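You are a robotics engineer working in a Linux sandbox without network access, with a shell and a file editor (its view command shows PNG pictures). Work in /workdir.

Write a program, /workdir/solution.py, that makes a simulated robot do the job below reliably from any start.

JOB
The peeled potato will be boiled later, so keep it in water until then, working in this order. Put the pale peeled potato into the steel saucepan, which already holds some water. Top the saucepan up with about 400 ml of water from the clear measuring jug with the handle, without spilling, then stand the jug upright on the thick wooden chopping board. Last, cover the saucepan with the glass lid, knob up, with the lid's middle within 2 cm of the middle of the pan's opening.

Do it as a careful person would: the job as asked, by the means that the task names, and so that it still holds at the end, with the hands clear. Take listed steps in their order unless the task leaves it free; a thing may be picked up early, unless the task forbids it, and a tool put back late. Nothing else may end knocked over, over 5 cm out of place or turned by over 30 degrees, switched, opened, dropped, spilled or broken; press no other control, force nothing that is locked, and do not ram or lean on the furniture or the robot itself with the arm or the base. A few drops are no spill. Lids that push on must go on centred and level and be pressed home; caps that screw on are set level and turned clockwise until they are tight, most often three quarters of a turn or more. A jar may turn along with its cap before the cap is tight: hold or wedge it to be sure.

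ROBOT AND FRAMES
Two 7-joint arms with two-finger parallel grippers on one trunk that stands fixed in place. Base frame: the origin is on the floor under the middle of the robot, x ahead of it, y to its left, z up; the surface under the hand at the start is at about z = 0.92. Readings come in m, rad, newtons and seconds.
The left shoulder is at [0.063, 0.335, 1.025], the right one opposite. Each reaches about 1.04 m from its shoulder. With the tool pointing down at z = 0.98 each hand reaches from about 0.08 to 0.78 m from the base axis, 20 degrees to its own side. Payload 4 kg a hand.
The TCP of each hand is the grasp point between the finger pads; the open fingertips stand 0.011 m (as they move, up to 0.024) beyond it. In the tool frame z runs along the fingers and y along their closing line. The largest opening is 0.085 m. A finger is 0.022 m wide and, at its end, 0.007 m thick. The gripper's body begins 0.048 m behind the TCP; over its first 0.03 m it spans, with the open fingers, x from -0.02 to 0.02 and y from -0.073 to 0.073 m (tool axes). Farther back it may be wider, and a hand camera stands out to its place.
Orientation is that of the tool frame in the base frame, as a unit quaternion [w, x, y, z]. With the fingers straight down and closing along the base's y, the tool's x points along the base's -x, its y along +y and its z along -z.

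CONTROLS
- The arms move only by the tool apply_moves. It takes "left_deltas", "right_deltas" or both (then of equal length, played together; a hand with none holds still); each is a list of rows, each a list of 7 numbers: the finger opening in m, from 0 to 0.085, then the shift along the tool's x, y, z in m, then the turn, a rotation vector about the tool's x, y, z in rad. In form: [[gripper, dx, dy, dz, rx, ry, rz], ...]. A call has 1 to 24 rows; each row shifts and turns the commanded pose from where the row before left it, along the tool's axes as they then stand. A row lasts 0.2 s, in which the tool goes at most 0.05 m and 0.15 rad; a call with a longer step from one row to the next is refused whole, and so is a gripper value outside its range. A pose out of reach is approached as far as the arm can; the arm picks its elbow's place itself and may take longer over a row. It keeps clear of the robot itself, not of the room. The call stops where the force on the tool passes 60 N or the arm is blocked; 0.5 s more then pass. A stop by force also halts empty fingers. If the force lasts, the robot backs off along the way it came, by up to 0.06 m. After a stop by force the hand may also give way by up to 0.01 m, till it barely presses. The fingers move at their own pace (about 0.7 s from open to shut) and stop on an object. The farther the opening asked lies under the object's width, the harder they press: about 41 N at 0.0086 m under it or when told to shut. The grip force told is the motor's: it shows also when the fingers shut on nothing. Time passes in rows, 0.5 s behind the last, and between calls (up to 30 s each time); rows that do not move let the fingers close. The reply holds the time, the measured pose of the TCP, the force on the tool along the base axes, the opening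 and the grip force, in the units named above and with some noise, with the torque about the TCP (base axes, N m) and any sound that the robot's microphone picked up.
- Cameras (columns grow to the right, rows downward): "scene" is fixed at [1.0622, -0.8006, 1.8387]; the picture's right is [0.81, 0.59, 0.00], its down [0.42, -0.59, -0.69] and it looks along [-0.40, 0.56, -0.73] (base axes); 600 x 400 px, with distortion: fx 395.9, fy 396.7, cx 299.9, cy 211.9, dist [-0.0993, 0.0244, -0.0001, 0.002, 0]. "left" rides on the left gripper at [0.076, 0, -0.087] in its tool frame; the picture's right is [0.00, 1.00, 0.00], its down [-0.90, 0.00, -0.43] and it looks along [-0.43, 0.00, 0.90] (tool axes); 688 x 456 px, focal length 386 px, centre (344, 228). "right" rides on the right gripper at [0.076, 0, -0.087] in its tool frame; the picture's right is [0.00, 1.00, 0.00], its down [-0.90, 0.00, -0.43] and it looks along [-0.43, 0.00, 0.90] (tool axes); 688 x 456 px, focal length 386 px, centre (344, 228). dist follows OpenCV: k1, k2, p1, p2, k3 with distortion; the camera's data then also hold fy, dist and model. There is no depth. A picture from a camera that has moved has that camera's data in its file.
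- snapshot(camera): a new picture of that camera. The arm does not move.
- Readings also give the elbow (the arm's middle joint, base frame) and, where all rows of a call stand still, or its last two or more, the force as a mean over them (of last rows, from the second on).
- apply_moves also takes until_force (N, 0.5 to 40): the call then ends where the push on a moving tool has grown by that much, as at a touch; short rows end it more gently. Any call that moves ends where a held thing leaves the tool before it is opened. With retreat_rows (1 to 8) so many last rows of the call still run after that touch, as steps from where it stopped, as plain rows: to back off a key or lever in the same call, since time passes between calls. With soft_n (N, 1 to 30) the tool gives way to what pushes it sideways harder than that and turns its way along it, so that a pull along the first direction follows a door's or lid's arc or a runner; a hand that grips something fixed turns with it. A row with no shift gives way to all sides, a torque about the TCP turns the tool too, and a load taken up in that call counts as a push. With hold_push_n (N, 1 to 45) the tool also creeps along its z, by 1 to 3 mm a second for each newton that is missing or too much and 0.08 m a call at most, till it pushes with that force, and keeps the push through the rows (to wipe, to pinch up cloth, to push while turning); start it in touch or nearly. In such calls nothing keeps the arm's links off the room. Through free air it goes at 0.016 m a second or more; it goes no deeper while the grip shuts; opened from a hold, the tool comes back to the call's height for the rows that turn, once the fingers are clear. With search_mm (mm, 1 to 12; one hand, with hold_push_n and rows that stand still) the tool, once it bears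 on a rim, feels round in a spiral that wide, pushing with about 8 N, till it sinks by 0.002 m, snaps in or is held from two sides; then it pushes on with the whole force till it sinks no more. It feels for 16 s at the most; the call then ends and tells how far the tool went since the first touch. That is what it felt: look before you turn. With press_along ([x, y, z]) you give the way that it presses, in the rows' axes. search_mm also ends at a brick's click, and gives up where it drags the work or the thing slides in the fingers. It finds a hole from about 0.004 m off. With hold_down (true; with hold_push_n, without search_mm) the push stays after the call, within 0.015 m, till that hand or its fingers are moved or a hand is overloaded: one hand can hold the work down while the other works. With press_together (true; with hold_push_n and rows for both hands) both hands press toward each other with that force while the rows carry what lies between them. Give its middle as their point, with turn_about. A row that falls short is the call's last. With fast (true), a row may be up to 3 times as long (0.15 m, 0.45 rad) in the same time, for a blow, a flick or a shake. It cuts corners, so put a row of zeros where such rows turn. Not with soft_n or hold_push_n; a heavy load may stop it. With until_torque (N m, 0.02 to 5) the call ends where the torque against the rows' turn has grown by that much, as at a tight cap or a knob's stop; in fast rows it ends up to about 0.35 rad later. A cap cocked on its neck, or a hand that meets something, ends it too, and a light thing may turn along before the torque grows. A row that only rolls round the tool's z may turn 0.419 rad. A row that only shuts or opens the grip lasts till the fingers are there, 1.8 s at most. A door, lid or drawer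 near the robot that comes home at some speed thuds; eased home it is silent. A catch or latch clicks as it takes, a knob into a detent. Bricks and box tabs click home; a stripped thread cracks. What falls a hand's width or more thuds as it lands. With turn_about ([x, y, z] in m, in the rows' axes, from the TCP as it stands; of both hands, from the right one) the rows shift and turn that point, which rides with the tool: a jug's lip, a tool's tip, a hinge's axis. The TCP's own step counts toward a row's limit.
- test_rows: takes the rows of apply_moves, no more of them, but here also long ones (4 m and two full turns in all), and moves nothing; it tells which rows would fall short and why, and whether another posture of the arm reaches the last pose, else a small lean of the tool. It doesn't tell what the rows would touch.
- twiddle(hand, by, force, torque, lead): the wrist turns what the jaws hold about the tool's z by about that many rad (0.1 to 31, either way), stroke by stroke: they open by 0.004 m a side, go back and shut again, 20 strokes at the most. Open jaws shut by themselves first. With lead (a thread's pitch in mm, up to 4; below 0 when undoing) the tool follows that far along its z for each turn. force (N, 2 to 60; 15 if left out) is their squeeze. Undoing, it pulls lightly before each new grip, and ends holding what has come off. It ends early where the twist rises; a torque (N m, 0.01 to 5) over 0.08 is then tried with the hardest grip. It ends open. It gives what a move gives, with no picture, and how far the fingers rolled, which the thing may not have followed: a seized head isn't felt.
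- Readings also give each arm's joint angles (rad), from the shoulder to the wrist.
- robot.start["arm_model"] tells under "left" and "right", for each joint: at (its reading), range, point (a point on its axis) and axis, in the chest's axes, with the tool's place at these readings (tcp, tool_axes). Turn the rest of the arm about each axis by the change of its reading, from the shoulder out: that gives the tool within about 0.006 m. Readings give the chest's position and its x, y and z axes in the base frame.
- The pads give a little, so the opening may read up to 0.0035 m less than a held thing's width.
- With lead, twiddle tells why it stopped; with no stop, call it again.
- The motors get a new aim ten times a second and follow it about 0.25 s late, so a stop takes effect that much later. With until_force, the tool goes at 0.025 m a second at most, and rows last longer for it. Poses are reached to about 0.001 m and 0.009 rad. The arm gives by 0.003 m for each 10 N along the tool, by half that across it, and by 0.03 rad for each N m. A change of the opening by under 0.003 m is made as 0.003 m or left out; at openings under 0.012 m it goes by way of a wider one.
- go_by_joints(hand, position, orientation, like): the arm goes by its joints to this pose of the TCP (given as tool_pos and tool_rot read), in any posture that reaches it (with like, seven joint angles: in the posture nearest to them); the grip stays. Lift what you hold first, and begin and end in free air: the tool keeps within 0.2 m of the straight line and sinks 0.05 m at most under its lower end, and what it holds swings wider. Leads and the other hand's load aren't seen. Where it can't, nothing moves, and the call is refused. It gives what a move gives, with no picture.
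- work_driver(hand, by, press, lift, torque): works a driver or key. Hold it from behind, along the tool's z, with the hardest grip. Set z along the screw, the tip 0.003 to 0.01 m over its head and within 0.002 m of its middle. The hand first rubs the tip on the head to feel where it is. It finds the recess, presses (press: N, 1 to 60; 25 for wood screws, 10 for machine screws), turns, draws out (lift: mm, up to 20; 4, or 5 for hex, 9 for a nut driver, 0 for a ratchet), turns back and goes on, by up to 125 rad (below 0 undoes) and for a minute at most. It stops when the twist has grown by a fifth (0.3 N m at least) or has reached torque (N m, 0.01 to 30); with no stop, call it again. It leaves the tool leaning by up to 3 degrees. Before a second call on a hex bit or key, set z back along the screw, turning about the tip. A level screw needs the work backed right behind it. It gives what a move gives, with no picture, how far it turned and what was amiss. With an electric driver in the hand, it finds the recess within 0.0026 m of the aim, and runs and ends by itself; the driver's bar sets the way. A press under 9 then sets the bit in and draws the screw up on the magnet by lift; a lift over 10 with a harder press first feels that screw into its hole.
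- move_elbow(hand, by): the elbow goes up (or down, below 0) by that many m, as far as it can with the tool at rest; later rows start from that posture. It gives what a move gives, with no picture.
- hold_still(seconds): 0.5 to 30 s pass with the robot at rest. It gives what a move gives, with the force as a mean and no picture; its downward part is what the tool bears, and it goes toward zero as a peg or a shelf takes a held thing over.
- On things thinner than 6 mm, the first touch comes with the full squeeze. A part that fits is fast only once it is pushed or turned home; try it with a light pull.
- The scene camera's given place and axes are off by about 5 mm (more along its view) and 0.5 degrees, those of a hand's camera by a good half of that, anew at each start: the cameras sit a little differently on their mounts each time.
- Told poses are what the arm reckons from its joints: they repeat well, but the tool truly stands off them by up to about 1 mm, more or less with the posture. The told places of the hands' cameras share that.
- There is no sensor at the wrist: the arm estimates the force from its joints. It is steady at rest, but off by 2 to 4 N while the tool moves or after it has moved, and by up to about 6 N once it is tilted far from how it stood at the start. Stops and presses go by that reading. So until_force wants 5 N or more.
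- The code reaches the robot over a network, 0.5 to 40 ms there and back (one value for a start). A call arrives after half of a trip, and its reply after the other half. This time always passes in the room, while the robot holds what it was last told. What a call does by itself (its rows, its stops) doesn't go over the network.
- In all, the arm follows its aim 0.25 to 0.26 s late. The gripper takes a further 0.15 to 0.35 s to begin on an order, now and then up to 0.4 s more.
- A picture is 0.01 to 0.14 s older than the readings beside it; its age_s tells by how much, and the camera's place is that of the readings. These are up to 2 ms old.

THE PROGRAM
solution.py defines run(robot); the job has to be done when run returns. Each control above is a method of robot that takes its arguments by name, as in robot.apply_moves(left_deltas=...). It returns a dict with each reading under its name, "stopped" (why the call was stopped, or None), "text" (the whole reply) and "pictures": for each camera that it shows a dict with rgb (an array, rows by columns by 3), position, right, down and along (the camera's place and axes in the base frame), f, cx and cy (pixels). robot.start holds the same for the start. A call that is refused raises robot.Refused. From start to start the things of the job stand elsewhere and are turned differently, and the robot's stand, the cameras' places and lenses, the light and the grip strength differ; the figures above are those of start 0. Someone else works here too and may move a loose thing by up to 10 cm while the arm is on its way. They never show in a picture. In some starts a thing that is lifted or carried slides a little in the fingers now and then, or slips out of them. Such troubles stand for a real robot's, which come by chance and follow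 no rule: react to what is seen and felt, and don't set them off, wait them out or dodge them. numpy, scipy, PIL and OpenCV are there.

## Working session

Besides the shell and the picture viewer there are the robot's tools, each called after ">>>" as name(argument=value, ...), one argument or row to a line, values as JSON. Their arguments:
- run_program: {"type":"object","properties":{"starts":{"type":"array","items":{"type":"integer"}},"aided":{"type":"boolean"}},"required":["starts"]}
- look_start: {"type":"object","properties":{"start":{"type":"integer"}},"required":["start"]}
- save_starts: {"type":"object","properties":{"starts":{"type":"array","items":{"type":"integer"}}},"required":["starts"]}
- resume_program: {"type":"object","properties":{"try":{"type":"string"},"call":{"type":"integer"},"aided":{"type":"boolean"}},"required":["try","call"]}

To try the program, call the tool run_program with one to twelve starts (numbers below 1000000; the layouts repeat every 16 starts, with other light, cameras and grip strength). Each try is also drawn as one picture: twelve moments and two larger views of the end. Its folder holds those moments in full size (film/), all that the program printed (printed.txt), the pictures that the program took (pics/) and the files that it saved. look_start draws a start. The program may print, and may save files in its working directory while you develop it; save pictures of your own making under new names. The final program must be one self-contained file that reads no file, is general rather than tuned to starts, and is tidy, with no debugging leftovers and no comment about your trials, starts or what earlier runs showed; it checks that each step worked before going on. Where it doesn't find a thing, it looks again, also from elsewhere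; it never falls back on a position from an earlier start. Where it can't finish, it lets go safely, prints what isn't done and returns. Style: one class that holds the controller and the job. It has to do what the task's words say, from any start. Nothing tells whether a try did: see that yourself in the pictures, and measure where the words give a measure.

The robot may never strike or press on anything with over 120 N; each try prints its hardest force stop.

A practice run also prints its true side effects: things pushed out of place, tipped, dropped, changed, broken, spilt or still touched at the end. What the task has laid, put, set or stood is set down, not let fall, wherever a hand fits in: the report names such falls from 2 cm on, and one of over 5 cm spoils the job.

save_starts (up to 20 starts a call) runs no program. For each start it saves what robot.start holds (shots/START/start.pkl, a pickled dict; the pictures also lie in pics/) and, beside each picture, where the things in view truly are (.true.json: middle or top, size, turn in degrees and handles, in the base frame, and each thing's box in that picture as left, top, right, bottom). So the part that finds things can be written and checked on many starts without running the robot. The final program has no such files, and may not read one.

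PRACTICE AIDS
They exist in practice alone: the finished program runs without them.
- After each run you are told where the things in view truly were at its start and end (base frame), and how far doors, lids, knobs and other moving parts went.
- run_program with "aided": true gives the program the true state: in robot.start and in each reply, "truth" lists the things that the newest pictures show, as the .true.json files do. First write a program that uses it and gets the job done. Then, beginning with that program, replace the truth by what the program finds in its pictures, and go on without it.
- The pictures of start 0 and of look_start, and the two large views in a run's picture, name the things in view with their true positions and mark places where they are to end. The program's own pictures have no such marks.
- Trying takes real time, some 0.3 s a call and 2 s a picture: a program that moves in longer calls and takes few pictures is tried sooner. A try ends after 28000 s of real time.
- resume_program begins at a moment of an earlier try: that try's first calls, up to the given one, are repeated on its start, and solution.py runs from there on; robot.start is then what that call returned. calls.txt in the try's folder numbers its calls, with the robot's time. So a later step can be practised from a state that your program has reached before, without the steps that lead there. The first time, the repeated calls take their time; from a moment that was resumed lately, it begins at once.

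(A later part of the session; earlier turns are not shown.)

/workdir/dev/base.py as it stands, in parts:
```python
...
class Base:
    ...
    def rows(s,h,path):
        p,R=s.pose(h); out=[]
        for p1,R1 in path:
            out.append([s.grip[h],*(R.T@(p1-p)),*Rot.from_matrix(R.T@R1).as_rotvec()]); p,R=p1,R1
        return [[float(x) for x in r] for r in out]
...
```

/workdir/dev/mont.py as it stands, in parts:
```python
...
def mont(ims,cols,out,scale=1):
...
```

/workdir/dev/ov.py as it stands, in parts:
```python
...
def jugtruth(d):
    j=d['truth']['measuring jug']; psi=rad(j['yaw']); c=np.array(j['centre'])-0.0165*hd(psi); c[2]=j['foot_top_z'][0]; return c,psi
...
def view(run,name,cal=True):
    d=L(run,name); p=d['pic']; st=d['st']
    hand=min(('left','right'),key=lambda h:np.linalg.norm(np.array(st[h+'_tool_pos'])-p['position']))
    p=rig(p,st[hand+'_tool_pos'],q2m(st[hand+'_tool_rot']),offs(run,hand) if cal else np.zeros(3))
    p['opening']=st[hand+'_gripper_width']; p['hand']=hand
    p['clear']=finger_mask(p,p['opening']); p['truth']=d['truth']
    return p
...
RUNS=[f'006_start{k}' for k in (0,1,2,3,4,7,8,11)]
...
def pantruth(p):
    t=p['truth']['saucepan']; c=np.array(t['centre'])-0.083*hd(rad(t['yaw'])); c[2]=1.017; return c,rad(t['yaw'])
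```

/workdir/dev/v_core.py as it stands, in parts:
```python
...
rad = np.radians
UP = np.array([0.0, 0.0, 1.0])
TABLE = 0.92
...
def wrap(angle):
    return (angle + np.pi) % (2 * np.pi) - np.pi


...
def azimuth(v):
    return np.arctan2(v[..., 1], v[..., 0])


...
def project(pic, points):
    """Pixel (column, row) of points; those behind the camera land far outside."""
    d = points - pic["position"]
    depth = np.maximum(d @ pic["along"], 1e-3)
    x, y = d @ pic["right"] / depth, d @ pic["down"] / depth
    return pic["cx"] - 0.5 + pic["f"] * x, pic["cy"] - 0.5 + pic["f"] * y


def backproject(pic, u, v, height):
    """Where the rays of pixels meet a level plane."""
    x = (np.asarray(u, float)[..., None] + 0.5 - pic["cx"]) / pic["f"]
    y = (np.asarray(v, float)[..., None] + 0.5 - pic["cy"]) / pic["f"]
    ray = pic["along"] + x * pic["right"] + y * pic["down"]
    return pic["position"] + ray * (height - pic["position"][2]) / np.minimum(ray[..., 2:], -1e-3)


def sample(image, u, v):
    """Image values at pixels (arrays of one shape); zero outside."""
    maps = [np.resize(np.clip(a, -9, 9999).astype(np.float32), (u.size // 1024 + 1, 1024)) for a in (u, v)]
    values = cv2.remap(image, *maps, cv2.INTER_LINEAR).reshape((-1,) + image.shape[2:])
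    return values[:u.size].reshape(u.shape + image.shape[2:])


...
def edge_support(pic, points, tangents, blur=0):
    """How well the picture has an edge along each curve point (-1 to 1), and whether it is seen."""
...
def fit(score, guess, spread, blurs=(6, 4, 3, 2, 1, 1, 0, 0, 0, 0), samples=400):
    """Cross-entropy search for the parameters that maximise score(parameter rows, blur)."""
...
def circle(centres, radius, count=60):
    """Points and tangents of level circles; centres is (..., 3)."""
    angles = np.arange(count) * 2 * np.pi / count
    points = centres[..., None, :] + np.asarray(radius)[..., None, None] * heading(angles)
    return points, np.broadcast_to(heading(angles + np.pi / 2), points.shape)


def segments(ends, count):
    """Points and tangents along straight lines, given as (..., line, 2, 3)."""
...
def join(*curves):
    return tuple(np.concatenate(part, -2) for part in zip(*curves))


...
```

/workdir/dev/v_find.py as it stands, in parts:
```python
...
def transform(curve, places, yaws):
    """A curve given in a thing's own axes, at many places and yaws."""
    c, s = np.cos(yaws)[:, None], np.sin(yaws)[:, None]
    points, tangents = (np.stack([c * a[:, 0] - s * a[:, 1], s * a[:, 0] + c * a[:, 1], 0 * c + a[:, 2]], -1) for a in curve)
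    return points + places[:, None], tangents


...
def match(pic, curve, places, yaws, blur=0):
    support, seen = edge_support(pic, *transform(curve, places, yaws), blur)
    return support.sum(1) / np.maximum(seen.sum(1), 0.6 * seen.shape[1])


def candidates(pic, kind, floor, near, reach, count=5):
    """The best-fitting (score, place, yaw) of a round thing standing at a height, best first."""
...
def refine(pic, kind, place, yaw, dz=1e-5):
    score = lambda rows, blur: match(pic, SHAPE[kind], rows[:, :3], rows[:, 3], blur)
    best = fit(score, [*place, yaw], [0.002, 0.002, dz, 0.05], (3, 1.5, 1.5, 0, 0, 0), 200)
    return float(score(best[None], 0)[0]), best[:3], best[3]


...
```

View /tmp/v/a.png

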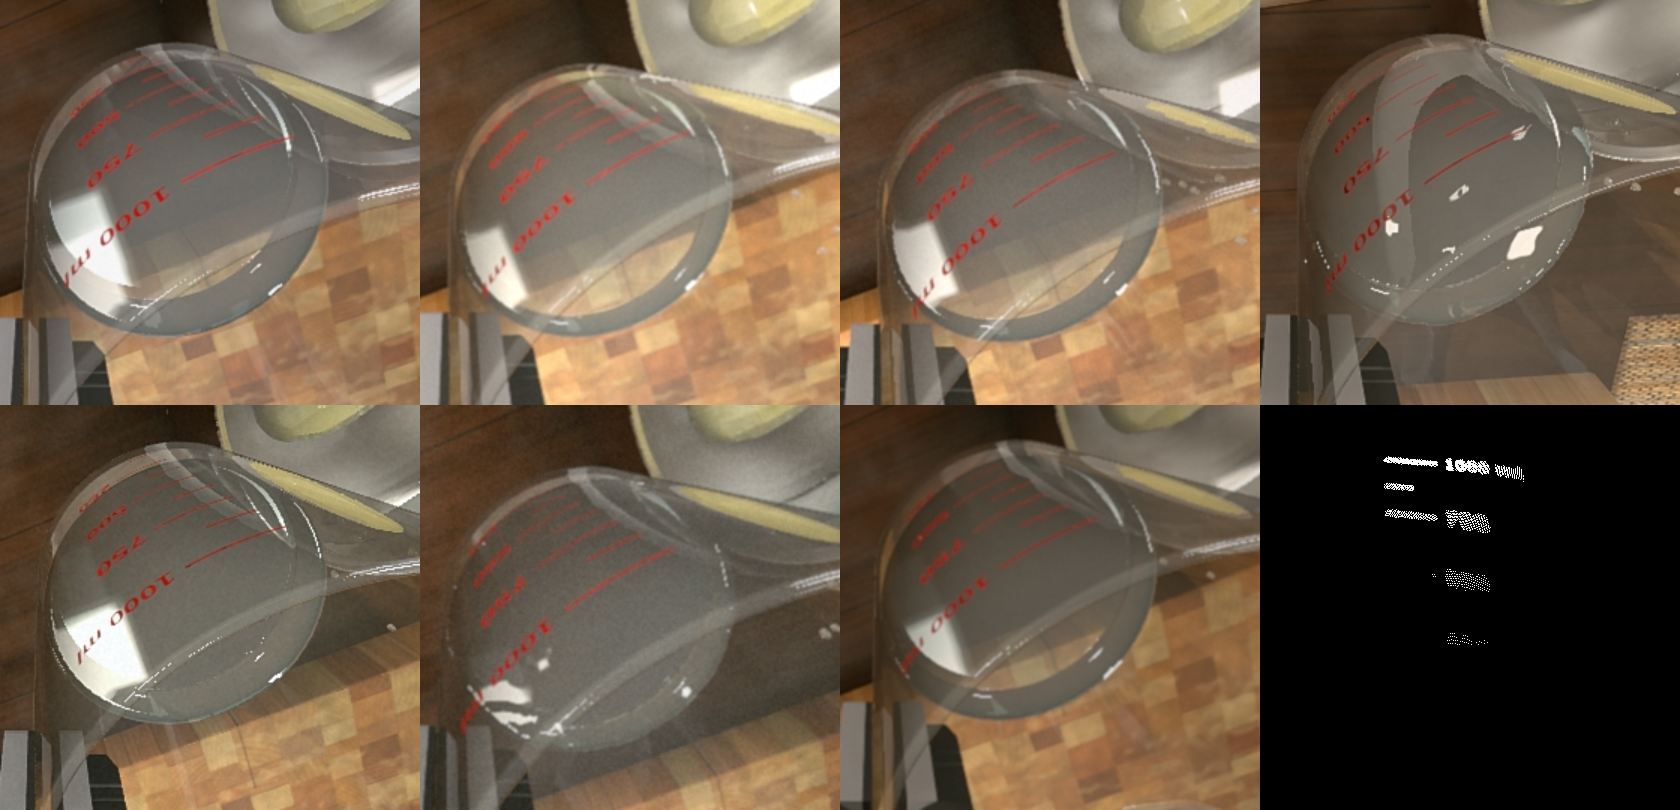

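```bash
cd /workdir; cat >> dev/v_find.py <<'E'


POTATO = np.array([0.054, 0.027, 0.0235])
BOARD = np.array([0.2145, 0.22, 0.04])


def potato_in(pic, floor):
    """(misfit, middle, yaw) of the pale yellow oval that is most like the potato lying at a height."""
    red, green, blue = np.moveaxis(cv2.GaussianBlur(pic["rgb"].astype(np.float32), (0, 0), 1.5), 2, 0)
    hue = (green - blue) / np.maximum(red - blue + 8, 1) * np.clip((red - blue - 10) / 15, 0, 1)
    hue[blue > 225] = 1
    found = [(np.inf, None, None)]
    for level in np.arange(0.56, 0.86, 0.02):
        mask = cv2.morphologyEx(np.uint8((hue > level) * pic["clear"]), cv2.MORPH_OPEN, np.ones((7, 7)))
        for outline in cv2.findContours(mask, cv2.RETR_EXTERNAL, cv2.CHAIN_APPROX_SIMPLE)[0]:
            area, hull = cv2.contourArea(outline), cv2.convexHull(outline)
            if area < 400:
                continue
            points = backproject(pic, hull[:, 0, 0], hull[:, 0, 1], floor + POTATO[2])
            m = cv2.moments(np.float32(1000 * points[:, :2]))
            middle = np.array([m["m10"] / m["m00"] / 1000, m["m01"] / m["m00"] / 1000, floor + POTATO[2]])
            slant = (middle - pic["position"])[:2] / (middle - pic["position"])[2]
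            spread = 4e-6 * np.array([[m["mu20"], m["mu11"]], [m["mu11"], m["mu02"]]]) / m["m00"]
            squares, axes = np.linalg.eigh(spread - POTATO[2] ** 2 * np.outer(slant, slant))
            half = np.sqrt(np.maximum(squares[::-1], 0))
            misfit = np.abs(half / POTATO[:2] - 1).sum() + 2 * (1 - area / cv2.contourArea(hull))
            found.append((misfit, middle, azimuth(axes[:, 1]), half, level))
    return min(found, key=lambda item: item[0])


def board_in(pics):
    """(score, place, yaw) of the chopping board: a warm-coloured square with a raised outline."""
    x, y, z = BOARD
    corners = np.array([[-x, -y, z], [-x, y, z], [x, y, z], [x, -y, z]])
    outline = segments(np.stack([corners, np.roll(corners, -1, 0)], 1), 8)
    inner = np.vstack([outline[0] * [k, k, 1] for k in (0.9, 0.5)])
    outer = outline[0] * [1.12, 1.12, 1]
    warmth = []
    for pic in pics:
        excess = cv2.GaussianBlur(pic["rgb"][..., 0] - pic["rgb"][..., 2].astype(np.float32), (0, 0), 4)
        warmth.append(np.dstack([np.clip(excess / np.percentile(excess, 80), 0, 1), np.ones_like(excess)]) * pic["clear"][..., None])

    def mean_warmth(points, rows):
        places = transform((points, points), rows[:, :3], rows[:, 3])[0]
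        total = sum(sample(image, *project(pic, places)).sum(1) for pic, image in zip(pics, warmth))
        return total[:, 0] / np.maximum(total[:, 1], 0.4 * len(points) * len(pics))

    def score(rows, blur):
        edges = np.mean([match(pic, dense if blur < 4 else outline, rows[:, :3], rows[:, 3], blur) for pic in pics], 0)
        return mean_warmth(inner, rows) - mean_warmth(outer, rows) + edges

    dense = segments(np.stack([corners, np.roll(corners, -1, 0)], 1), 25)
    grid = np.stack(np.meshgrid(np.arange(0.45, 1.0, 0.02), np.arange(-0.5, 0.5, 0.02), TABLE, rad(np.arange(-45, 45, 7.5))), -1).reshape(-1, 4)
    starts = grid[np.argsort(-score(grid, 6))[:20:4]]
    fits = np.array([fit(score, start, [0.012, 0.012, 1e-5, 0.06], (4, 4, 3, 3, 1.5, 1.5, 0, 0), 200) for start in starts])
    scores = score(fits, 0)
    best = fits[np.argmax(scores)]
    return scores, best[:3], best[3]


def pan_handle(pic, place):
    """Azimuth of the saucepan's handle: a bright bar that leaves the rim."""
    yaws = rad(np.arange(0, 360, 2))
    blue = np.log(cv2.GaussianBlur(pic["rgb"][..., 2].astype(np.float32), (0, 0), 1.5) + 20)
    line = np.linspace([0.10, 0, 0.084], [0.17, 0, 0.093], 12)
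    values = []
    for side in (0, -0.017, 0.017):
        points = transform((line + [0, side, 0], line), np.tile(place, (len(yaws), 1)), yaws)[0]
        values.append(sample(np.dstack([blue, pic["clear"]]), *project(pic, points)))
    values = np.array(values)
    contrast = np.clip(values[0, ..., 0] - values[1:, ..., 0].max(0), -0.3, 0.6) * values[..., 1].min(0)
    return yaws[np.argmax(contrast.mean(1))], contrast.mean(1)
E
cat > /tmp/v/t1.py <<'E'
import sys; sys.path.insert(0,'/workdir/dev')
from ov import *
from v_find import *
import time
for run in RUNS:
    for n in ['far_l','far_r','pan_top','pot_hover00','pot_hover01','pot_hover02','pot_hover03','pot_done','near_l','jug_done']:
        p=view(run,n); T=p['truth']['peeled potato']; o=''
        for fl in (0.96,0.925):
            r=potato_in(p,fl)
            o+=' | '+(f"{r[0]:.2f} {np.round(1000*(r[1]-T['centre']))} {np.degrees(wrap(2*(r[2]-rad(T['yaw'])))/2):.0f} {np.round(r[3]*1000)} {r[4]:.2f}" if r[1] is not None else 'none')
        print(run[4:],n,o)
for run in RUNS:
    for ns in (['far_l','far_r'],['far_r'],['far_l']):
        P=[view(run,n) for n in ns]; t=time.time(); s,c,y=board_in(P); print(run[4:],ns,np.round(s,2),np.round(1000*(c-P[0]['truth']['chopping board']['centre'])),round(np.degrees(y),1),round(time.time()-t,1))
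    o=''
    for n in ('near_l','near_r','pan_top','pot_done'):
        p=view(run,n); c,y=pantruth(p); c[2]=0.92; a,sc=pan_handle(p,c); o+=f' {np.degrees(wrap(a-y)):.0f} {sc.max():.2f}/{sc[abs(wrap(rad(np.arange(0,360,2))-y))>0.3].max():.2f} |'
    print(o)
E
python3 /tmp/v/t1.py
```

```text
start0 far_l  | 0.06 [-2. -3.  1.] -1 [54. 27.] 0.60 | 0.10 [  8. -18. -33.] -0 [56. 27.] 0.66
start0 far_r  | 0.38 [1. 0. 1.] -2 [54. 27.] 0.60 | 0.44 [ 13.  22. -33.] 1 [55. 27.] 0.66
start0 pan_top  | 0.06 [-1. -1.  1.] -1 [53. 27.] 0.62 | 0.13 [ 20.   4. -33.] -0 [56. 28.] 0.66
start0 pot_hover00  | 0.03 [ 2. -2.  1.] 0 [54. 27.] 0.60 | 0.24 [ 17. -19. -33.] -0 [62. 28.] 0.70
start0 pot_hover01  | 0.03 [ 2. -3.  1.] 0 [54. 27.] 0.60 | 0.41 [ 19. -27. -33.] 0 [65. 30.] 0.68
start0 pot_hover02  | 0.04 [ 3. -4.  1.] 1 [54. 27.] 0.62 | 0.41 [ 14. -22. -33.] -2 [56. 23.] 0.72
start0 pot_hover03  | 0.14 [  6. -11.   1.] 1 [59. 27.] 0.58 | 0.48 [ 17. -37. -33.] 15 [48. 29.] 0.70
start0 pot_done  | 0.17 [-0. -5. 35.] -1 [48. 26.] 0.56 | 0.10 [-0. -4.  1.] -1 [53. 29.] 0.56
start0 near_l  | none | none
start0 jug_done  | 1.61 [ 354. -533.   35.] -82 [17.  9.] 0.56 | 1.44 [ 370. -557.    1.] -85 [18. 13.] 0.56
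start1 far_l  | 0.46 [-1.  1.  1.] 1 [55. 26.] 0.56 | 0.49 [  6. -10. -33.] 2 [60. 27.] 0.58
start1 far_r  | 0.15 [-2.  0.  1.] -3 [53. 28.] 0.62 | 0.28 [  5.  25. -33.] -2 [55. 28.] 0.68
start1 pan_top  | 0.06 [-1.  2.  1.] -0 [52. 27.] 0.60 | 0.11 [ 20.   8. -33.] 1 [57. 27.] 0.64
start1 pot_hover00  | 0.05 [ 1. -2.  1.] 0 [55. 27.] 0.58 | 0.24 [  9. -17. -33.] -1 [62. 28.] 0.68
start1 pot_hover01  | 0.05 [ 1. -3.  1.] 0 [55. 27.] 0.58 | 0.33 [  8. -23. -33.] 1 [64. 25.] 0.70
start1 pot_hover02  | 0.06 [ 1. -3.  1.] 0 [55. 27.] 0.56 | 0.49 [ 12. -25. -33.] 1 [68. 32.] 0.62
start1 pot_hover03  | 0.10 [ 4. -8.  1.] 1 [57. 27.] 0.58 | 0.29 [  5. -18. -33.] -2 [52. 28.] 0.66
start1 pot_done  | 0.21 [-1.  0. 35.] -0 [48. 25.] 0.56 | 0.08 [-2.  0.  1.] 0 [52. 27.] 0.58
start1 near_l  | none | none
start1 jug_done  | 0.37 [11. -8. 35.] 10 [46. 22.] 0.56 | 0.21 [-5. 14.  1.] 10 [51. 24.] 0.56
start2 far_l  | 0.54 [4. 2. 1.] 2 [56. 25.] 0.56 | 0.56 [ 11.  -9. -33.] 2 [61. 27.] 0.56
start2 far_r  | 0.05 [ 1. -1.  1.] -2 [54. 27.] 0.60 | 0.06 [  8.  24. -33.] -1 [56. 27.] 0.68
start2 pan_top  | 0.05 [4. 3. 1.] 2 [53. 27.] 0.64 | 0.11 [ 26.   9. -33.] 2 [57. 27.] 0.76
start2 pot_hover00  | 0.05 [ 2. -2.  1.] 1 [55. 27.] 0.60 | 0.21 [ 11. -16. -33.] -0 [60. 28.] 0.78
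start2 pot_hover01  | 0.05 [ 2. -2.  1.] 1 [55. 27.] 0.60 | 0.39 [  9. -23. -33.] 4 [62. 25.] 0.74
start2 pot_hover02  | 0.04 [ 2. -2.  1.] 1 [54. 27.] 0.58 | 0.46 [ 18. -42. -33.] 0 [42. 27.] 0.80
start2 pot_hover03  | 0.05 [ 5. -6.  1.] 1 [55. 27.] 0.60 | 0.98 [ 22. -43. -33.] 2 [82. 36.] 0.64
start2 pot_done  | 0.19 [ 3.  0. 35.] -0 [48. 25.] 0.56 | 0.07 [3. 1. 1.] 0 [52. 27.] 0.60
start2 near_l  | 1.50 [-86. 293.   1.] -13 [64.  7.] 0.56 | 1.54 [-74. 300. -33.] -13 [69.  8.] 0.56
start2 jug_done  | 0.43 [15. -6. 35.] 11 [46. 21.] 0.56 | 0.28 [-1. 15.  1.] 11 [50. 23.] 0.56
start3 far_l  | 0.39 [ 6. -6.  1.] -14 [50. 26.] 0.56 | 0.27 [ 15. -22. -33.] -13 [53. 27.] 0.58
start3 far_r  | 0.09 [1. 1. 1.] -1 [54. 27.] 0.62 | 0.06 [  9.  23. -33.] 1 [54. 27.] 0.70
start3 pan_top  | none | none
start3 pot_hover00  | 0.03 [ 1. -3.  1.] -0 [54. 27.] 0.62 | 0.24 [ 13. -19. -33.] 1 [61. 29.] 0.72
start3 pot_hover01  | 0.04 [ 1. -3.  1.] 0 [55. 27.] 0.62 | 0.34 [ 14. -23. -33.] 0 [64. 30.] 0.72
start3 pot_hover02  | 0.04 [ 2. -4.  1.] 1 [55. 27.] 0.62 | 0.40 [  7. -21. -33.] -3 [55. 23.] 0.76
start3 pot_hover03  | 0.10 [ 5. -9.  1.] 1 [58. 27.] 0.62 | 0.43 [ 10. -24. -33.] -1 [49. 29.] 0.76
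start3 pot_done  | 0.28 [ 1. -1. 35.] 1 [46. 24.] 0.56 | 0.11 [ 1. -0.  1.] 1 [50. 27.] 0.56
start3 near_l  | 1.57 [-92. 337.   1.] -18 [34.  0.] 0.56 | 1.52 [-81. 343. -33.] -19 [37.  0.] 0.56
start3 jug_done  | 1.25 [ 443. -120.   35.] 73 [29.  7.] 0.56 | 1.09 [455. -98.   1.] 75 [32. 10.] 0.56
start4 far_l  | 0.37 [3. 1. 1.] 1 [56. 27.] 0.58 | 0.42 [ 10. -11. -33.] 1 [59. 27.] 0.64
start4 far_r  | 0.08 [-2. -1.  1.] -2 [55. 28.] 0.56 | 0.16 [  5.  23. -33.] -1 [56. 27.] 0.62
start4 pan_top  | 1.86 [-82.  37.   1.] -12 [13.  0.] 0.56 | 1.84 [-55.  39. -33.] -11 [14.  0.] 0.56
start4 pot_hover00  | 0.04 [ 1. -2.  1.] 0 [54. 27.] 0.64 | 0.24 [ 11. -16. -33.] 1 [61. 29.] 0.72
start4 pot_hover01  | 0.04 [ 2. -3.  1.] 0 [55. 27.] 0.64 | 0.35 [ 11. -20. -33.] 0 [64. 27.] 0.74
start4 pot_hover02  | 0.05 [ 2. -4.  1.] 0 [55. 27.] 0.66 | 0.47 [ 14. -25. -33.] 0 [67. 32.] 0.72
start4 pot_hover03  | 0.09 [ 4. -7.  1.] 1 [57. 27.] 0.64 | 0.60 [  9. -17. -33.] -7 [48. 30.] 0.76
start4 pot_done  | 0.23 [ 1. -0. 35.] 1 [47. 25.] 0.56 | 0.09 [ 1. -0.  1.] 1 [52. 27.] 0.56
start4 near_l  | 0.91 [-336.   62.    1.] -0 [23. 19.] 0.56 | 0.81 [-345.   51.  -33.] -3 [24. 21.] 0.56
start4 jug_done  | 1.64 [481. -58.  36.] 72 [26.  0.] 0.64 | 1.47 [493. -36.   2.] 74 [28.  6.] 0.56
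start7 far_l  | 0.81 [-4. 29.  1.] 53 [28. 20.] 0.56 | 0.70 [ -1.  21. -33.] 53 [30. 22.] 0.56
start7 far_r  | 0.05 [-1. -2.  1.] -2 [54. 27.] 0.60 | 0.11 [  2.  22. -33.] -1 [57. 27.] 0.66
start7 pan_top  | 0.05 [ 3. -1.  1.] -1 [53. 27.] 0.62 | 0.16 [ 31.   5. -33.] 1 [57. 26.] 0.66
start7 pot_hover00  | 0.04 [ 1. -1.  1.] -0 [54. 27.] 0.60 | 0.26 [  8. -15. -33.] 1 [62. 29.] 0.66
start7 pot_hover01  | 0.05 [ 1. -2.  1.] -0 [55. 27.] 0.58 | 0.35 [  9. -18. -33.] 1 [64. 30.] 0.66
start7 pot_hover02  | 0.05 [ 2. -2.  1.] -0 [55. 27.] 0.58 | 0.42 [ 10. -21. -33.] 0 [66. 31.] 0.66
start7 pot_hover03  | 0.07 [ 4. -5.  1.] 1 [55. 27.] 0.60 | 0.38 [  5. -14. -33.] -5 [51. 31.] 0.68
start7 pot_done  | 0.15 [ 2. -0. 36.] -0 [50. 26.] 0.56 | 0.07 [ 2. -0.  2.] -0 [53. 28.] 0.60
start7 near_l  | 1.51 [-25.  15.   1.] -24 [30.  0.] 0.56 | 1.46 [-12.  -1. -33.] -23 [33.  0.] 0.56
start7 jug_done  | 0.87 [ 292. -473.   36.] -65 [43. 27.] 0.56 | 0.86 [ 296. -493.    2.] -64 [47. 29.] 0.56
start8 far_l  | 0.36 [ 6. -8.  1.] -13 [50. 27.] 0.56 | 0.32 [ 14. -24. -33.] -12 [53. 28.] 0.60
start8 far_r  | 0.09 [-0.  2.  1.] -1 [54. 27.] 0.62 | 0.16 [  7.  22. -33.] -0 [57. 27.] 0.66
start8 pan_top  | 0.48 [ -5. -14.   1.] 9 [53. 15.] 0.56 | 0.39 [ 27.  -8. -33.] 10 [58. 19.] 0.56
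start8 pot_hover00  | 0.03 [ 1. -2.  1.] -0 [54. 27.] 0.60 | 0.22 [ 11. -16. -33.] -1 [60. 27.] 0.70
start8 pot_hover01  | 0.03 [ 1. -3.  1.] 0 [54. 27.] 0.62 | 0.28 [  9. -17. -33.] 6 [55. 23.] 0.74
start8 pot_hover02  | 0.04 [ 1. -4.  1.] 0 [54. 27.] 0.62 | 0.43 [ 11. -21. -33.] 1 [57. 24.] 0.76
start8 pot_hover03  | 0.11 [  5. -10.   1.] 1 [58. 27.] 0.60 | 0.33 [  8. -21. -33.] -3 [51. 29.] 0.72
start8 pot_done  | 0.15 [ 2. -3. 35.] -1 [49. 26.] 0.56 | 0.07 [ 2. -3.  1.] -1 [53. 28.] 0.60
start8 near_l  | 1.25 [-89.  48.   1.] -27 [30. 15.] 0.56 | 1.14 [-77.  32. -33.] -26 [33. 17.] 0.56
start8 jug_done  | 1.23 [435.  22.  35.] 69 [28. 10.] 0.56 | 1.09 [446.  44.   1.] 71 [30. 13.] 0.56
start11 far_l  | 1.34 [ 14. -36.   1.] -85 [23.  8.] 0.56 | 1.23 [ 18. -54. -33.] -84 [25. 10.] 0.56
start11 far_r  | 0.59 [-1. 17.  1.] 22 [42. 19.] 0.56 | 0.45 [  3.  37. -33.] 21 [45. 21.] 0.56
start11 pan_top  | 0.08 [1. 1. 1.] -0 [52. 27.] 0.62 | 0.12 [ 23.   9. -33.] 1 [54. 26.] 0.66
start11 pot_hover00  | 0.05 [ 2. -2.  1.] -0 [55. 27.] 0.58 | 0.22 [  7. -14. -33.] 1 [60. 29.] 0.66
start11 pot_hover01  | 0.05 [ 2. -2.  1.] -0 [55. 27.] 0.58 | 0.36 [  8. -18. -33.] 0 [64. 31.] 0.64
start11 pot_hover02  | 0.05 [ 2. -3.  1.] -0 [55. 27.] 0.58 | 0.43 [  8. -21. -33.] -0 [66. 30.] 0.66
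start11 pot_hover03  | 0.10 [ 4. -6.  1.] 1 [56. 27.] 0.60 | 0.80 [ 11. -30. -33.] 3 [73. 30.] 0.68
start11 pot_done  | 0.16 [ 1.  0. 35.] -1 [49. 26.] 0.56 | 0.07 [1. 1. 1.] -0 [52. 27.] 0.62
start11 near_l  | 1.28 [-24.  13.   1.] -21 [41.  2.] 0.56 | 1.14 [-11.  -6. -33.] -20 [44.  4.] 0.56
start11 jug_done  | 1.26 [19.  4. 35.] 16 [31.  9.] 0.56 | 1.16 [ 4. 26.  1.] 16 [34.  9.] 0.56
start0 ['far_l', 'far_r'] [0.75 0.75 0.39 0.4  0.44] [ -3.  -1. -20.] 0.0 0.8
start0 ['far_r'] [0.82 0.47 0.41 0.82 0.5 ] [ -2.   1. -20.] -0.3 0.4
start0 ['far_l'] [0.52 0.52 0.51 0.58 0.52] [-36. 461. -20.] -0.4 0.4
 -2 0.60/0.07 | 0 0.60/0.08 | -2 0.44/0.07 | -2 0.40/0.07 |
start1 ['far_l', 'far_r'] [0.66 0.65 0.71 0.66 0.7 ] [ -4.   1. -20.] 0.3 0.7
start1 ['far_r'] [0.71 0.43 0.71 0.4  0.43] [ -3. -10. -20.] 0.2 0.5
start1 ['far_l'] [0.62 0.56 0.57 0.29 0.4 ] [  2.  -5. -20.] -3.2 0.4
 -2 0.60/0.09 | 0 0.60/0.07 | -2 0.45/0.07 | -2 0.50/0.07 |
start2 ['far_l', 'far_r'] [0.62 0.62 0.62 0.62 0.62] [ -0. -12. -20.] -0.2 0.8
start2 ['far_r'] [0.7  0.4  0.39 0.41 0.7 ] [ -1. -12. -20.] -0.2 0.4
start2 ['far_l'] [0.67 0.53 0.41 0.77 0.37] [  2. -18. -20.] 0.5 0.5
 -2 0.60/0.06 | 2 0.60/0.13 | -2 0.45/0.12 | -2 0.40/0.10 |
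start3 ['far_l', 'far_r'] [0.74 0.74 0.74 0.74 0.74] [ -2.   1. -20.] 0.1 0.7
start3 ['far_r'] [0.85 0.79 0.43 0.34 0.38] [ -1.  -0. -20.] 0.1 0.5
start3 ['far_l'] [0.47 0.74 0.47 0.54 0.54] [ 13.   2. -20.] 0.5 0.4
 -2 0.60/0.05 | -134 0.05/0.05 | -2 0.20/0.07 | -2 0.18/0.09 |
start4 ['far_l', 'far_r'] [0.64 0.63 0.52 0.64 0.52] [  0. -11. -20.] -0.2 0.7
start4 ['far_r'] [0.65 0.42 0.41 0.42 0.41] [ -2. -10. -20.] 0.3 0.4
start4 ['far_l'] [0.8  0.53 0.39 0.9  0.5 ] [  1.  -1. -20.] 0.1 0.4
 0 0.60/0.05 | 2 0.50/0.05 | -2 0.60/0.13 | -2 0.60/0.12 |
start7 ['far_l', 'far_r'] [0.64 0.7  0.7  0.7  0.37] [ -0.  -1. -20.] -0.2 0.6
start7 ['far_r'] [0.4  0.61 0.39 0.41 0.37] [ -3. -13. -20.] 0.8 0.4
start7 ['far_l'] [0.65 0.53 0.58 0.42 0.58] [146. -18. -20.] -0.5 0.4
 -4 0.16/0.06 | 4 0.10/0.02 | 0 0.60/0.09 | 0 0.60/0.10 |
start8 ['far_l', 'far_r'] [0.74 0.74 0.74 0.35 0.32] [ -0.  -2. -20.] -0.2 0.7
start8 ['far_r'] [0.82 0.41 0.41 0.38 0.81] [ -1.   3. -20.] 0.3 0.4
start8 ['far_l'] [0.56 0.81 0.56 0.48 0.56] [  0.  -2. -20.] -0.4 0.4
 -1 0.60/0.07 | -1 0.45/0.11 | 1 0.60/0.05 | -1 0.60/0.05 |
start11 ['far_l', 'far_r'] [0.77 0.77 0.77 0.77 0.77] [ -2.   0. -20.] 0.2 0.7
start11 ['far_r'] [0.81 0.45 0.42 0.41 0.38] [ -1.  -7. -20.] 0.3 0.4
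start11 ['far_l'] [0.68 0.82 0.52 0.82 0.59] [ -4.  -0. -20.] -0.1 0.4
 -4 0.60/0.07 | 0 0.49/0.27 | -2 0.30/0.12 | -2 0.30/0.13 |
```

```bash
cd /workdir; cat > /tmp/v/t1.py <<'E'
import sys; sys.path.insert(0,'/workdir/dev')
from ov import *
from v_find import *
import time
p=view(RUNS[0],'far_r'); print({k:(v['centre'],v['size']) for k,v in p['truth'].items()})
for run in RUNS:
    for n in ('far_r','far_l'):
        p=view(run,n); b=np.array(p['truth']['chopping board']['centre']); b[2]=0.92
        F=candidates(p,'bowl',0.92,b,0.2)
        r=refine(p,'bowl',F[0][1],0,0.004)
        print(run[4:],n,' | '.join(f'{s:.2f} {np.round(1000*(q-b))[:2]}' for s,q,yy in F[:3]),np.round(r[0],2),np.round(1000*(r[1]-b)))
    if run[-2:]!='t3':
        p=view(run,'jug_done'); c,y=jugtruth(p); F=candidates(p,'jug',0.96,c,0.15)
        print('   jug on board',' | '.join(f'{s:.2f} {np.round(1000*(q-c))[:2]} {np.degrees(wrap(yy-y)):.0f}' for s,q,yy in F[:3]))
    p=view(run,'lid_done'); c=np.array(p['truth']['saucepan lid']['centre']); z=c[2]-0.029; F=candidates(p,'lid',z,c,0.15)
    print('   lid on pan',z,' | '.join(f'{s:.2f} {np.round(1000*(q-c))[:2]}' for s,q,yy in F[:3]))
    for n in ('lid_hover00','lid_hover01','lid_hover02','lid_hover03','lid_lift','lid_over','lid_set'):
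        p=view(run,n); c=np.array(p['truth']['saucepan lid']['centre']); z=c[2]-0.029; F=candidates(p,'lid',z,c,0.1)
        print('   ',n,' | '.join(f'{s:.2f} {np.round(1000*(q-c))[:2]}' for s,q,yy in F[:2]),end='')
    print()
    for n in ('pot_over','pot_in','pot_done','lid_over','jug_over'):
        p=view(run,n); c,y=pantruth(p); F=candidates(p,'saucepan',0.92,c,0.1)
        print('   ',n,' | '.join(f'{s:.2f} {np.round(1000*(q-c))[:2]}' for s,q,yy in F[:2]),end='')
    print()
E
python3 /tmp/v/t1.py
```

```text
Traceback (most recent call last):
  File "/tmp/v/t1.py", line 5, in <module>
    p=view(RUNS[0],'far_r'); print({k:(v['centre'],v['size']) for k,v in p['truth'].items()})
                                                   ~^^^^^^^^
KeyError: 'size'
```

```bash
cd /workdir; sed -i "s/print({k:(v\['centre'\],v\['size'\])/print({k:(v.get('centre'),v.get('size'))/" /tmp/v/t1.py; python3 /tmp/v/t1.py
```

```text
{'peeled potato': ([0.74, 0.019, 0.982], [0.108, 0.054, 0.047]), 'saucepan': ([0.437, -0.02, 0.969], [0.344, 0.178, 0.097]), 'measuring jug': ([0.429, -0.452, 0.992], [0.173, 0.12, 0.145]), 'chopping board': ([0.859, -0.128, 0.94], [0.44, 0.429, 0.04]), 'saucepan lid': ([0.405, 0.335, 0.949], [0.18, 0.18, 0.058]), 'glass water bowl': ([0.86, -0.118, 1.003], [0.195, 0.195, 0.086]), 'potato': ([0.848, -0.455, 1.008], [0.082, 0.054, 0.05]), 'woven placemat': ([0.841, 0.302, 0.921], None)}
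start0 far_r 0.34 [-22.   6.] | 0.32 [-4.  2.] | 0.24 [-137. -110.] 0.41 [-15.   4.  -8.]
start0 far_l 0.42 [-4. 17.] | 0.42 [-24.  24.] | 0.32 [-28.  20.] 0.54 [-12.  25.  13.]
   jug on board 0.50 [-2. -2.] 0 | 0.26 [ 95. 105.] 69 | 0.25 [147.  -6.] -163
   lid on pan 1.006 0.59 [-1. -0.] | 0.57 [-2. -0.] | 0.24 [ -5. -11.]
    lid_hover00 0.66 [-1. -1.] | 0.25 [-19.  -0.]    lid_hover01 0.65 [-1. -1.] | 0.32 [-12.   1.]    lid_hover02 0.59 [-1. -1.] | 0.29 [-12.  -1.]    lid_hover03 0.50 [-1. -1.] | 0.19 [ 12. -11.]    lid_lift 0.55 [-1. -0.] | 0.22 [-4. -1.]    lid_over 0.52 [-1.  0.] | 0.31 [-8.  8.]    lid_set 0.52 [-1. -0.] | 0.19 [ 5. 25.]
    pot_over 0.35 [-1. -0.] | 0.25 [21. 47.]    pot_in 0.03 [-67.  23.] | 0.00 [-48.  48.]    pot_done 0.79 [-2. -1.] | 0.27 [  8. -15.]    lid_over 0.41 [ 2. 12.] | 0.41 [-0. -3.]    jug_over 0.37 [ 116. -110.] | 0.33 [-2. -1.]
start1 far_r 0.39 [-9. 11.] | 0.36 [-18.  -5.] | 0.26 [-46. 170.] 0.57 [-13.   5.  21.]
start1 far_l 0.35 [-6.  9.] | 0.29 [-19.  34.] | 0.26 [-197.  142.] 0.41 [-10.  12.   7.]
   jug on board 0.52 [-4. -2.] 0 | 0.33 [102. 108.] 115 | 0.21 [114. 147.] 132
   lid on pan 1.006 0.59 [-2.  2.] | 0.58 [-2.  2.] | 0.27 [ 1. 12.]
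    lid_hover00 0.67 [-2.  1.] | 0.26 [-8. 10.]    lid_hover01 0.65 [-2.  1.] | 0.15 [-11.  25.]    lid_hover02 0.61 [-2.  0.] | 0.12 [ 10. -24.]    lid_hover03 0.52 [-2. -0.] | 0.16 [-9. 22.]    lid_lift 0.54 [-1.  1.] | 0.17 [-20.   3.]    lid_over 0.51 [-2.  0.] | 0.26 [-11.   6.]    lid_set 0.49 [-1.  1.] | 0.17 [13. 22.]
    pot_over 0.35 [ 2. -0.] | 0.23 [ 2. 29.]    pot_in 0.00 [-44.  28.] | 0.00 [-40.  56.]    pot_done 0.69 [-2.  1.] | 0.28 [16. 15.]    lid_over 0.47 [-0. -2.] | 0.34 [16. 11.]    jug_over 0.39 [-3. -2.] | 0.26 [ -6. -21.]
start2 far_r 0.38 [-8. 10.] | 0.26 [-19. 183.] | 0.25 [ 48. 186.] 0.65 [-10.   1.  21.]
start2 far_l 0.34 [-5. 16.] | 0.26 [-14.  35.] | 0.25 [-191.  142.] 0.56 [-5. 24. 15.]
   jug on board 0.51 [-3. -3.] -0 | 0.25 [ 97. 102.] 14 | 0.25 [108. 141.] 150
   lid on pan 1.006 0.61 [1. 1.] | 0.30 [13.  3.] | 0.21 [ 21. -14.]
    lid_hover00 0.70 [0. 1.] | 0.33 [ 5. 11.]    lid_hover01 0.66 [0. 1.] | 0.65 [0. 1.]    lid_hover02 0.61 [0. 1.] | 0.16 [ 8. 22.]    lid_hover03 0.51 [-0.  1.] | 0.24 [3. 3.]    lid_lift 0.53 [-0.  1.] | 0.11 [-40.   3.]    lid_over 0.40 [0. 2.] | 0.29 [-13.   5.]    lid_set 0.45 [1. 1.] | 0.19 [ 26. -16.]
    pot_over 0.38 [-1. -0.] | 0.25 [21. 43.]    pot_in 0.00 [-40.  36.] | 0.00 [-40.  64.]    pot_done 0.66 [1. 2.] | 0.34 [19.  6.]    lid_over 0.39 [-5. -7.] | 0.38 [16. 11.]    jug_over 0.40 [-1. -1.] | 0.25 [14. 17.]
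start3 far_r 0.37 [-5.  2.] | 0.35 [10. 12.] | 0.34 [-18.   9.] 0.56 [-11.   4.  24.]
start3 far_l 0.49 [-1. 21.] | 0.31 [-20.  37.] | 0.30 [-20.  26.] 0.62 [-10.  32.  20.]
   lid on pan 1.0070000000000001 0.61 [-0.  2.] | 0.33 [-9.  9.] | 0.28 [ 2. 14.]
    lid_hover00 0.71 [-1.  1.] | 0.29 [-12.  -2.]    lid_hover01 0.68 [-1.  1.] | 0.27 [-12.  -1.]    lid_hover02 0.63 [-1.  0.] | 0.25 [-7.  9.]    lid_hover03 0.54 [-1.  0.] | 0.25 [-1. -6.]    lid_lift 0.53 [-1.  0.] | 0.13 [-27.  -8.]    lid_over 0.52 [-1.  1.] | 0.24 [-9.  7.]    lid_set 0.56 [-1.  1.] | 0.22 [-7. 10.]
    pot_over 0.32 [  9. -11.] | 0.23 [ 52. -24.]    pot_in 0.03 [-46.  -3.] | 0.00 [-55.  38.]    pot_done 0.68 [0. 1.] | 0.26 [ 0. 26.]    lid_over 0.42 [-1.  8.] | 0.37 [-18.  -1.]    jug_over 0.49 [ 0. -2.] | 0.22 [39.  7.]
start4 far_r 0.38 [-19.   7.] | 0.36 [ 7. 10.] | 0.29 [ 42. 188.] 0.38 [-18.   8.  -3.]
start4 far_l 0.32 [ 1. 18.] | 0.30 [-15.  33.] | 0.27 [0. 2.] 0.54 [-7. 22. 17.]
   jug on board 0.52 [-3. -1.] -0 | 0.25 [104. 134.] 152 | 0.25 [95. 95.] 23
   lid on pan 1.006 0.59 [-0.  1.] | 0.25 [ 6. -9.] | 0.19 [  94. -138.]
    lid_hover00 0.70 [-0.  0.] | 0.26 [6. 9.]    lid_hover01 0.67 [-0.  1.] | 0.28 [-8.  8.]    lid_hover02 0.61 [-0.  0.] | 0.21 [-8.  7.]    lid_hover03 0.49 [-0.  0.] | 0.21 [ 3. 10.]    lid_lift 0.55 [-1. -0.] | 0.18 [-23.  -7.]    lid_over 0.53 [-2. -1.] | 0.19 [12. 19.]    lid_set 0.51 [-1. -0.] | 0.24 [-8.  8.]
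    pot_over 0.38 [2. 1.] | 0.22 [  9. -22.]    pot_in 0.01 [-63.   8.] | 0.00 [-51.  44.]    pot_done 0.63 [1. 0.] | 0.32 [ 5. 17.]    lid_over 0.41 [-1.  7.] | 0.29 [-19. -16.]    jug_over 0.44 [-4. -3.] | 0.30 [ 4. 14.]
start7 far_r 0.36 [2. 1.] | 0.34 [-16.   5.] | 0.25 [-16. -23.] 0.69 [-8.  2. 18.]
start7 far_l 0.34 [-4. 14.] | 0.33 [-5. 33.] | 0.24 [-187.  147.] 0.66 [-7. 27. 22.]
   jug on board 0.50 [-3. -3.] -0 | 0.28 [102. 106.] 121 | 0.25 [104. 140.] 175
   lid on pan 1.006 0.62 [ 0. -0.] | 0.39 [-1.  1.] | 0.18 [-148.   81.]
    lid_hover00 0.69 [-0.  0.] | 0.25 [-7.  9.]    lid_hover01 0.67 [-0.  0.] | 0.25 [-6. -8.]    lid_hover02 0.61 [-0. -0.] | 0.16 [-20.  -6.]    lid_hover03 0.50 [-0.  0.] | 0.16 [-13.  -4.]    lid_lift 0.51 [-1.  0.] | 0.14 [27. 20.]    lid_over 0.46 [0. 0.] | 0.19 [32. -4.]    lid_set 0.45 [ 0. -1.] | 0.16 [ 17. -26.]
    pot_over 0.27 [ 6. -8.] | 0.20 [12. 20.]    pot_in 0.00 [-40.  36.] | 0.00 [-36.  64.]    pot_done 0.67 [1. 0.] | 0.28 [ 22. -12.]    lid_over 0.40 [4. 0.] | 0.33 [-20. -16.]    jug_over 0.34 [ 1. -1.] | 0.25 [-10. -17.]
start8 far_r 0.41 [-16.   0.] | 0.36 [-2.  4.] | 0.22 [-43. 190.] 0.46 [-11.   6. -11.]
start8 far_l 0.46 [-2. 17.] | 0.44 [-18.  24.] | 0.27 [-194.  152.] 0.59 [-11.  26.  19.]
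   jug on board 0.49 [-2. -1.] 1 | 0.24 [107. 142.] 154 | 0.24 [ 98. 101.] 22
   lid on pan 1.006 0.60 [-1. -1.] | 0.50 [-1. -2.] | 0.20 [ 57. 156.]
    lid_hover00 0.72 [ 0. -1.] | 0.30 [-10.  -2.]    lid_hover01 0.69 [ 0. -1.] | 0.20 [-18.  -5.]    lid_hover02 0.63 [ 0. -1.] | 0.17 [10. 13.]    lid_hover03 0.49 [ 0. -0.] | 0.26 [-10.  -4.]    lid_lift 0.49 [ 0. -0.] | 0.14 [-22. -10.]    lid_over 0.47 [-0. -0.] | 0.24 [-5. 11.]    lid_set 0.48 [-1. -0.] | 0.26 [ 23. -20.]
    pot_over 0.34 [-1. -0.] | 0.28 [-17.  56.]    pot_in 0.00 [-40.  24.] | 0.00 [-40.  52.]    pot_done 0.66 [ 1. -0.] | 0.28 [ 9. -3.]    lid_over 0.47 [ 3. -1.] | 0.44 [19. 10.]    jug_over 0.41 [-1. -1.] | 0.26 [14. 17.]
start11 far_r 0.43 [-8. 15.] | 0.23 [-17. -14.] | 0.22 [-12. 193.] 0.43 [-7. 14. -5.]
start11 far_l 0.51 [-0. 19.] | 0.33 [-17.  35.] | 0.29 [-17.  26.] 0.55 [-6. 24. 10.]
   jug on board 0.51 [-3. -1.] 1 | 0.31 [100. 105.] 108 | 0.21 [112. 144.] 134
   lid on pan 1.006 0.61 [0. 2.] | 0.55 [0. 1.] | 0.27 [ 9. -6.]
    lid_hover00 0.72 [-1.  1.] | 0.27 [10.  2.]    lid_hover01 0.68 [-1.  1.] | 0.12 [36.  8.]    lid_hover02 0.62 [-0.  0.] | 0.12 [-29.  27.]    lid_hover03 0.54 [-0.  0.] | 0.45 [-1.  1.]    lid_lift 0.50 [-1. -1.] | 0.18 [-24.   8.]    lid_over 0.41 [-2. -3.] | 0.18 [14. 18.]    lid_set 0.49 [-2. -1.] | 0.20 [ 4. 12.]
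    pot_over 0.27 [ 4. -6.] | 0.20 [23. -1.]    pot_in 0.00 [-36.  32.] | 0.00 [-36.  60.]    pot_done 0.66 [-1.  1.] | 0.27 [17. 16.]    lid_over 0.32 [-1.  8.] | 0.29 [ -8. -18.]    jug_over 0.39 [-3. -1.] | 0.27 [-19. -19.]
```

```bash
cd /workdir; cat > /tmp/v/t1.py <<'E'
import sys; sys.path.insert(0,'/workdir/dev')
from ov import *
from v_find import *
def tr(p,k):
    if k=='jug': return jugtruth(p)
    if k=='pan': c,y=pantruth(p); c[2]=0.92; return c,y
    if k=='bowl': c=np.array(p['truth']['glass water bowl']['centre']); c[2]=0.92; return c,0
    c=np.array(p['truth']['saucepan lid']['centre']); c[2]=0.92; return c,0
ims=[]
for k,names,rr,zz in [('pan',['near_l','near_r','pan_top'],(0.065,0.095),(0,0.11)),('pan',['near_l','near_r'],(0.065,0.095),(0,0.11)),('jug',['near_r','jug_top','jug_hover00','jug_hover01'],(0.035,0.065),(-0.005,0.155)),('lid',['near_l','lid_top','lid_hover00','lid_hover02'],(0.01,0.095),(0,0.07)),('bowl',['far_l','far_r'],(0.07,0.105),(0.04,0.14))]:
    rs=np.arange(*rr,0.00025); zs=np.arange(*zz,0.0005); S=0
    for run in RUNS:
        for n in names:
            p=view(run,n); c,y=tr(p,k)
            R_,Z_=np.meshgrid(rs,zs); pts,tan=circle(c+Z_[...,None]*UP,R_,48); s,seen=edge_support(p,pts,tan); S=S+s.sum(-1)/np.maximum(seen.sum(-1),24)
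    S/=len(RUNS)*len(names)
    M=cv2.dilate(S,np.ones((9,7)))
    pk=sorted([(S[i,j],rs[j],zs[i]) for i,j in zip(*np.nonzero(S>=M))],reverse=True)[:7]
    print(k,[(round(float(a),2),round(float(b)*1000,2),round(float(c)*1000,1)) for a,b,c in pk])
    ims.append(cv2.applyColorMap(np.uint8(np.clip(S[::-1]/0.7,0,1)*255),cv2.COLORMAP_JET))
mont(ims,5,'/tmp/v/a.png')
E
python3 /tmp/v/t1.py
```

```text
pan [(0.58, 89.25, 91.5), (0.44, 84.5, 83.5), (0.32, 94.25, 72.5), (0.32, 74.75, 48.5), (0.31, 80.75, 18.5), (0.28, 79.25, 104.5), (0.28, 80.75, 73.0)]
pan [(0.57, 89.25, 91.5), (0.45, 85.5, 83.5), (0.29, 85.5, 10.0), (0.28, 77.5, 44.5), (0.27, 75.0, 48.5), (0.24, 88.25, 28.5), (0.23, 70.5, 35.5)]
jug [(0.47, 59.5, 144.5), (0.35, 52.5, 73.5), (0.29, 50.0, 16.0), (0.24, 49.0, 95.5), (0.23, 46.0, 36.5), (0.19, 42.25, 84.0), (0.17, 43.0, 63.5)]
lid [(0.65, 89.25, 11.5), (0.56, 78.25, 12.0), (0.51, 18.5, 59.0), (0.5, 81.25, 14.5), (0.45, 74.0, 32.5), (0.43, 78.75, 25.5), (0.41, 84.0, 3.0)]
bowl [(0.54, 95.0, 125.0), (0.44, 89.5, 98.0), (0.31, 90.25, 60.5), (0.31, 85.75, 70.5), (0.29, 82.25, 80.5), (0.18, 77.75, 67.0), (0.18, 74.0, 71.5)]
```

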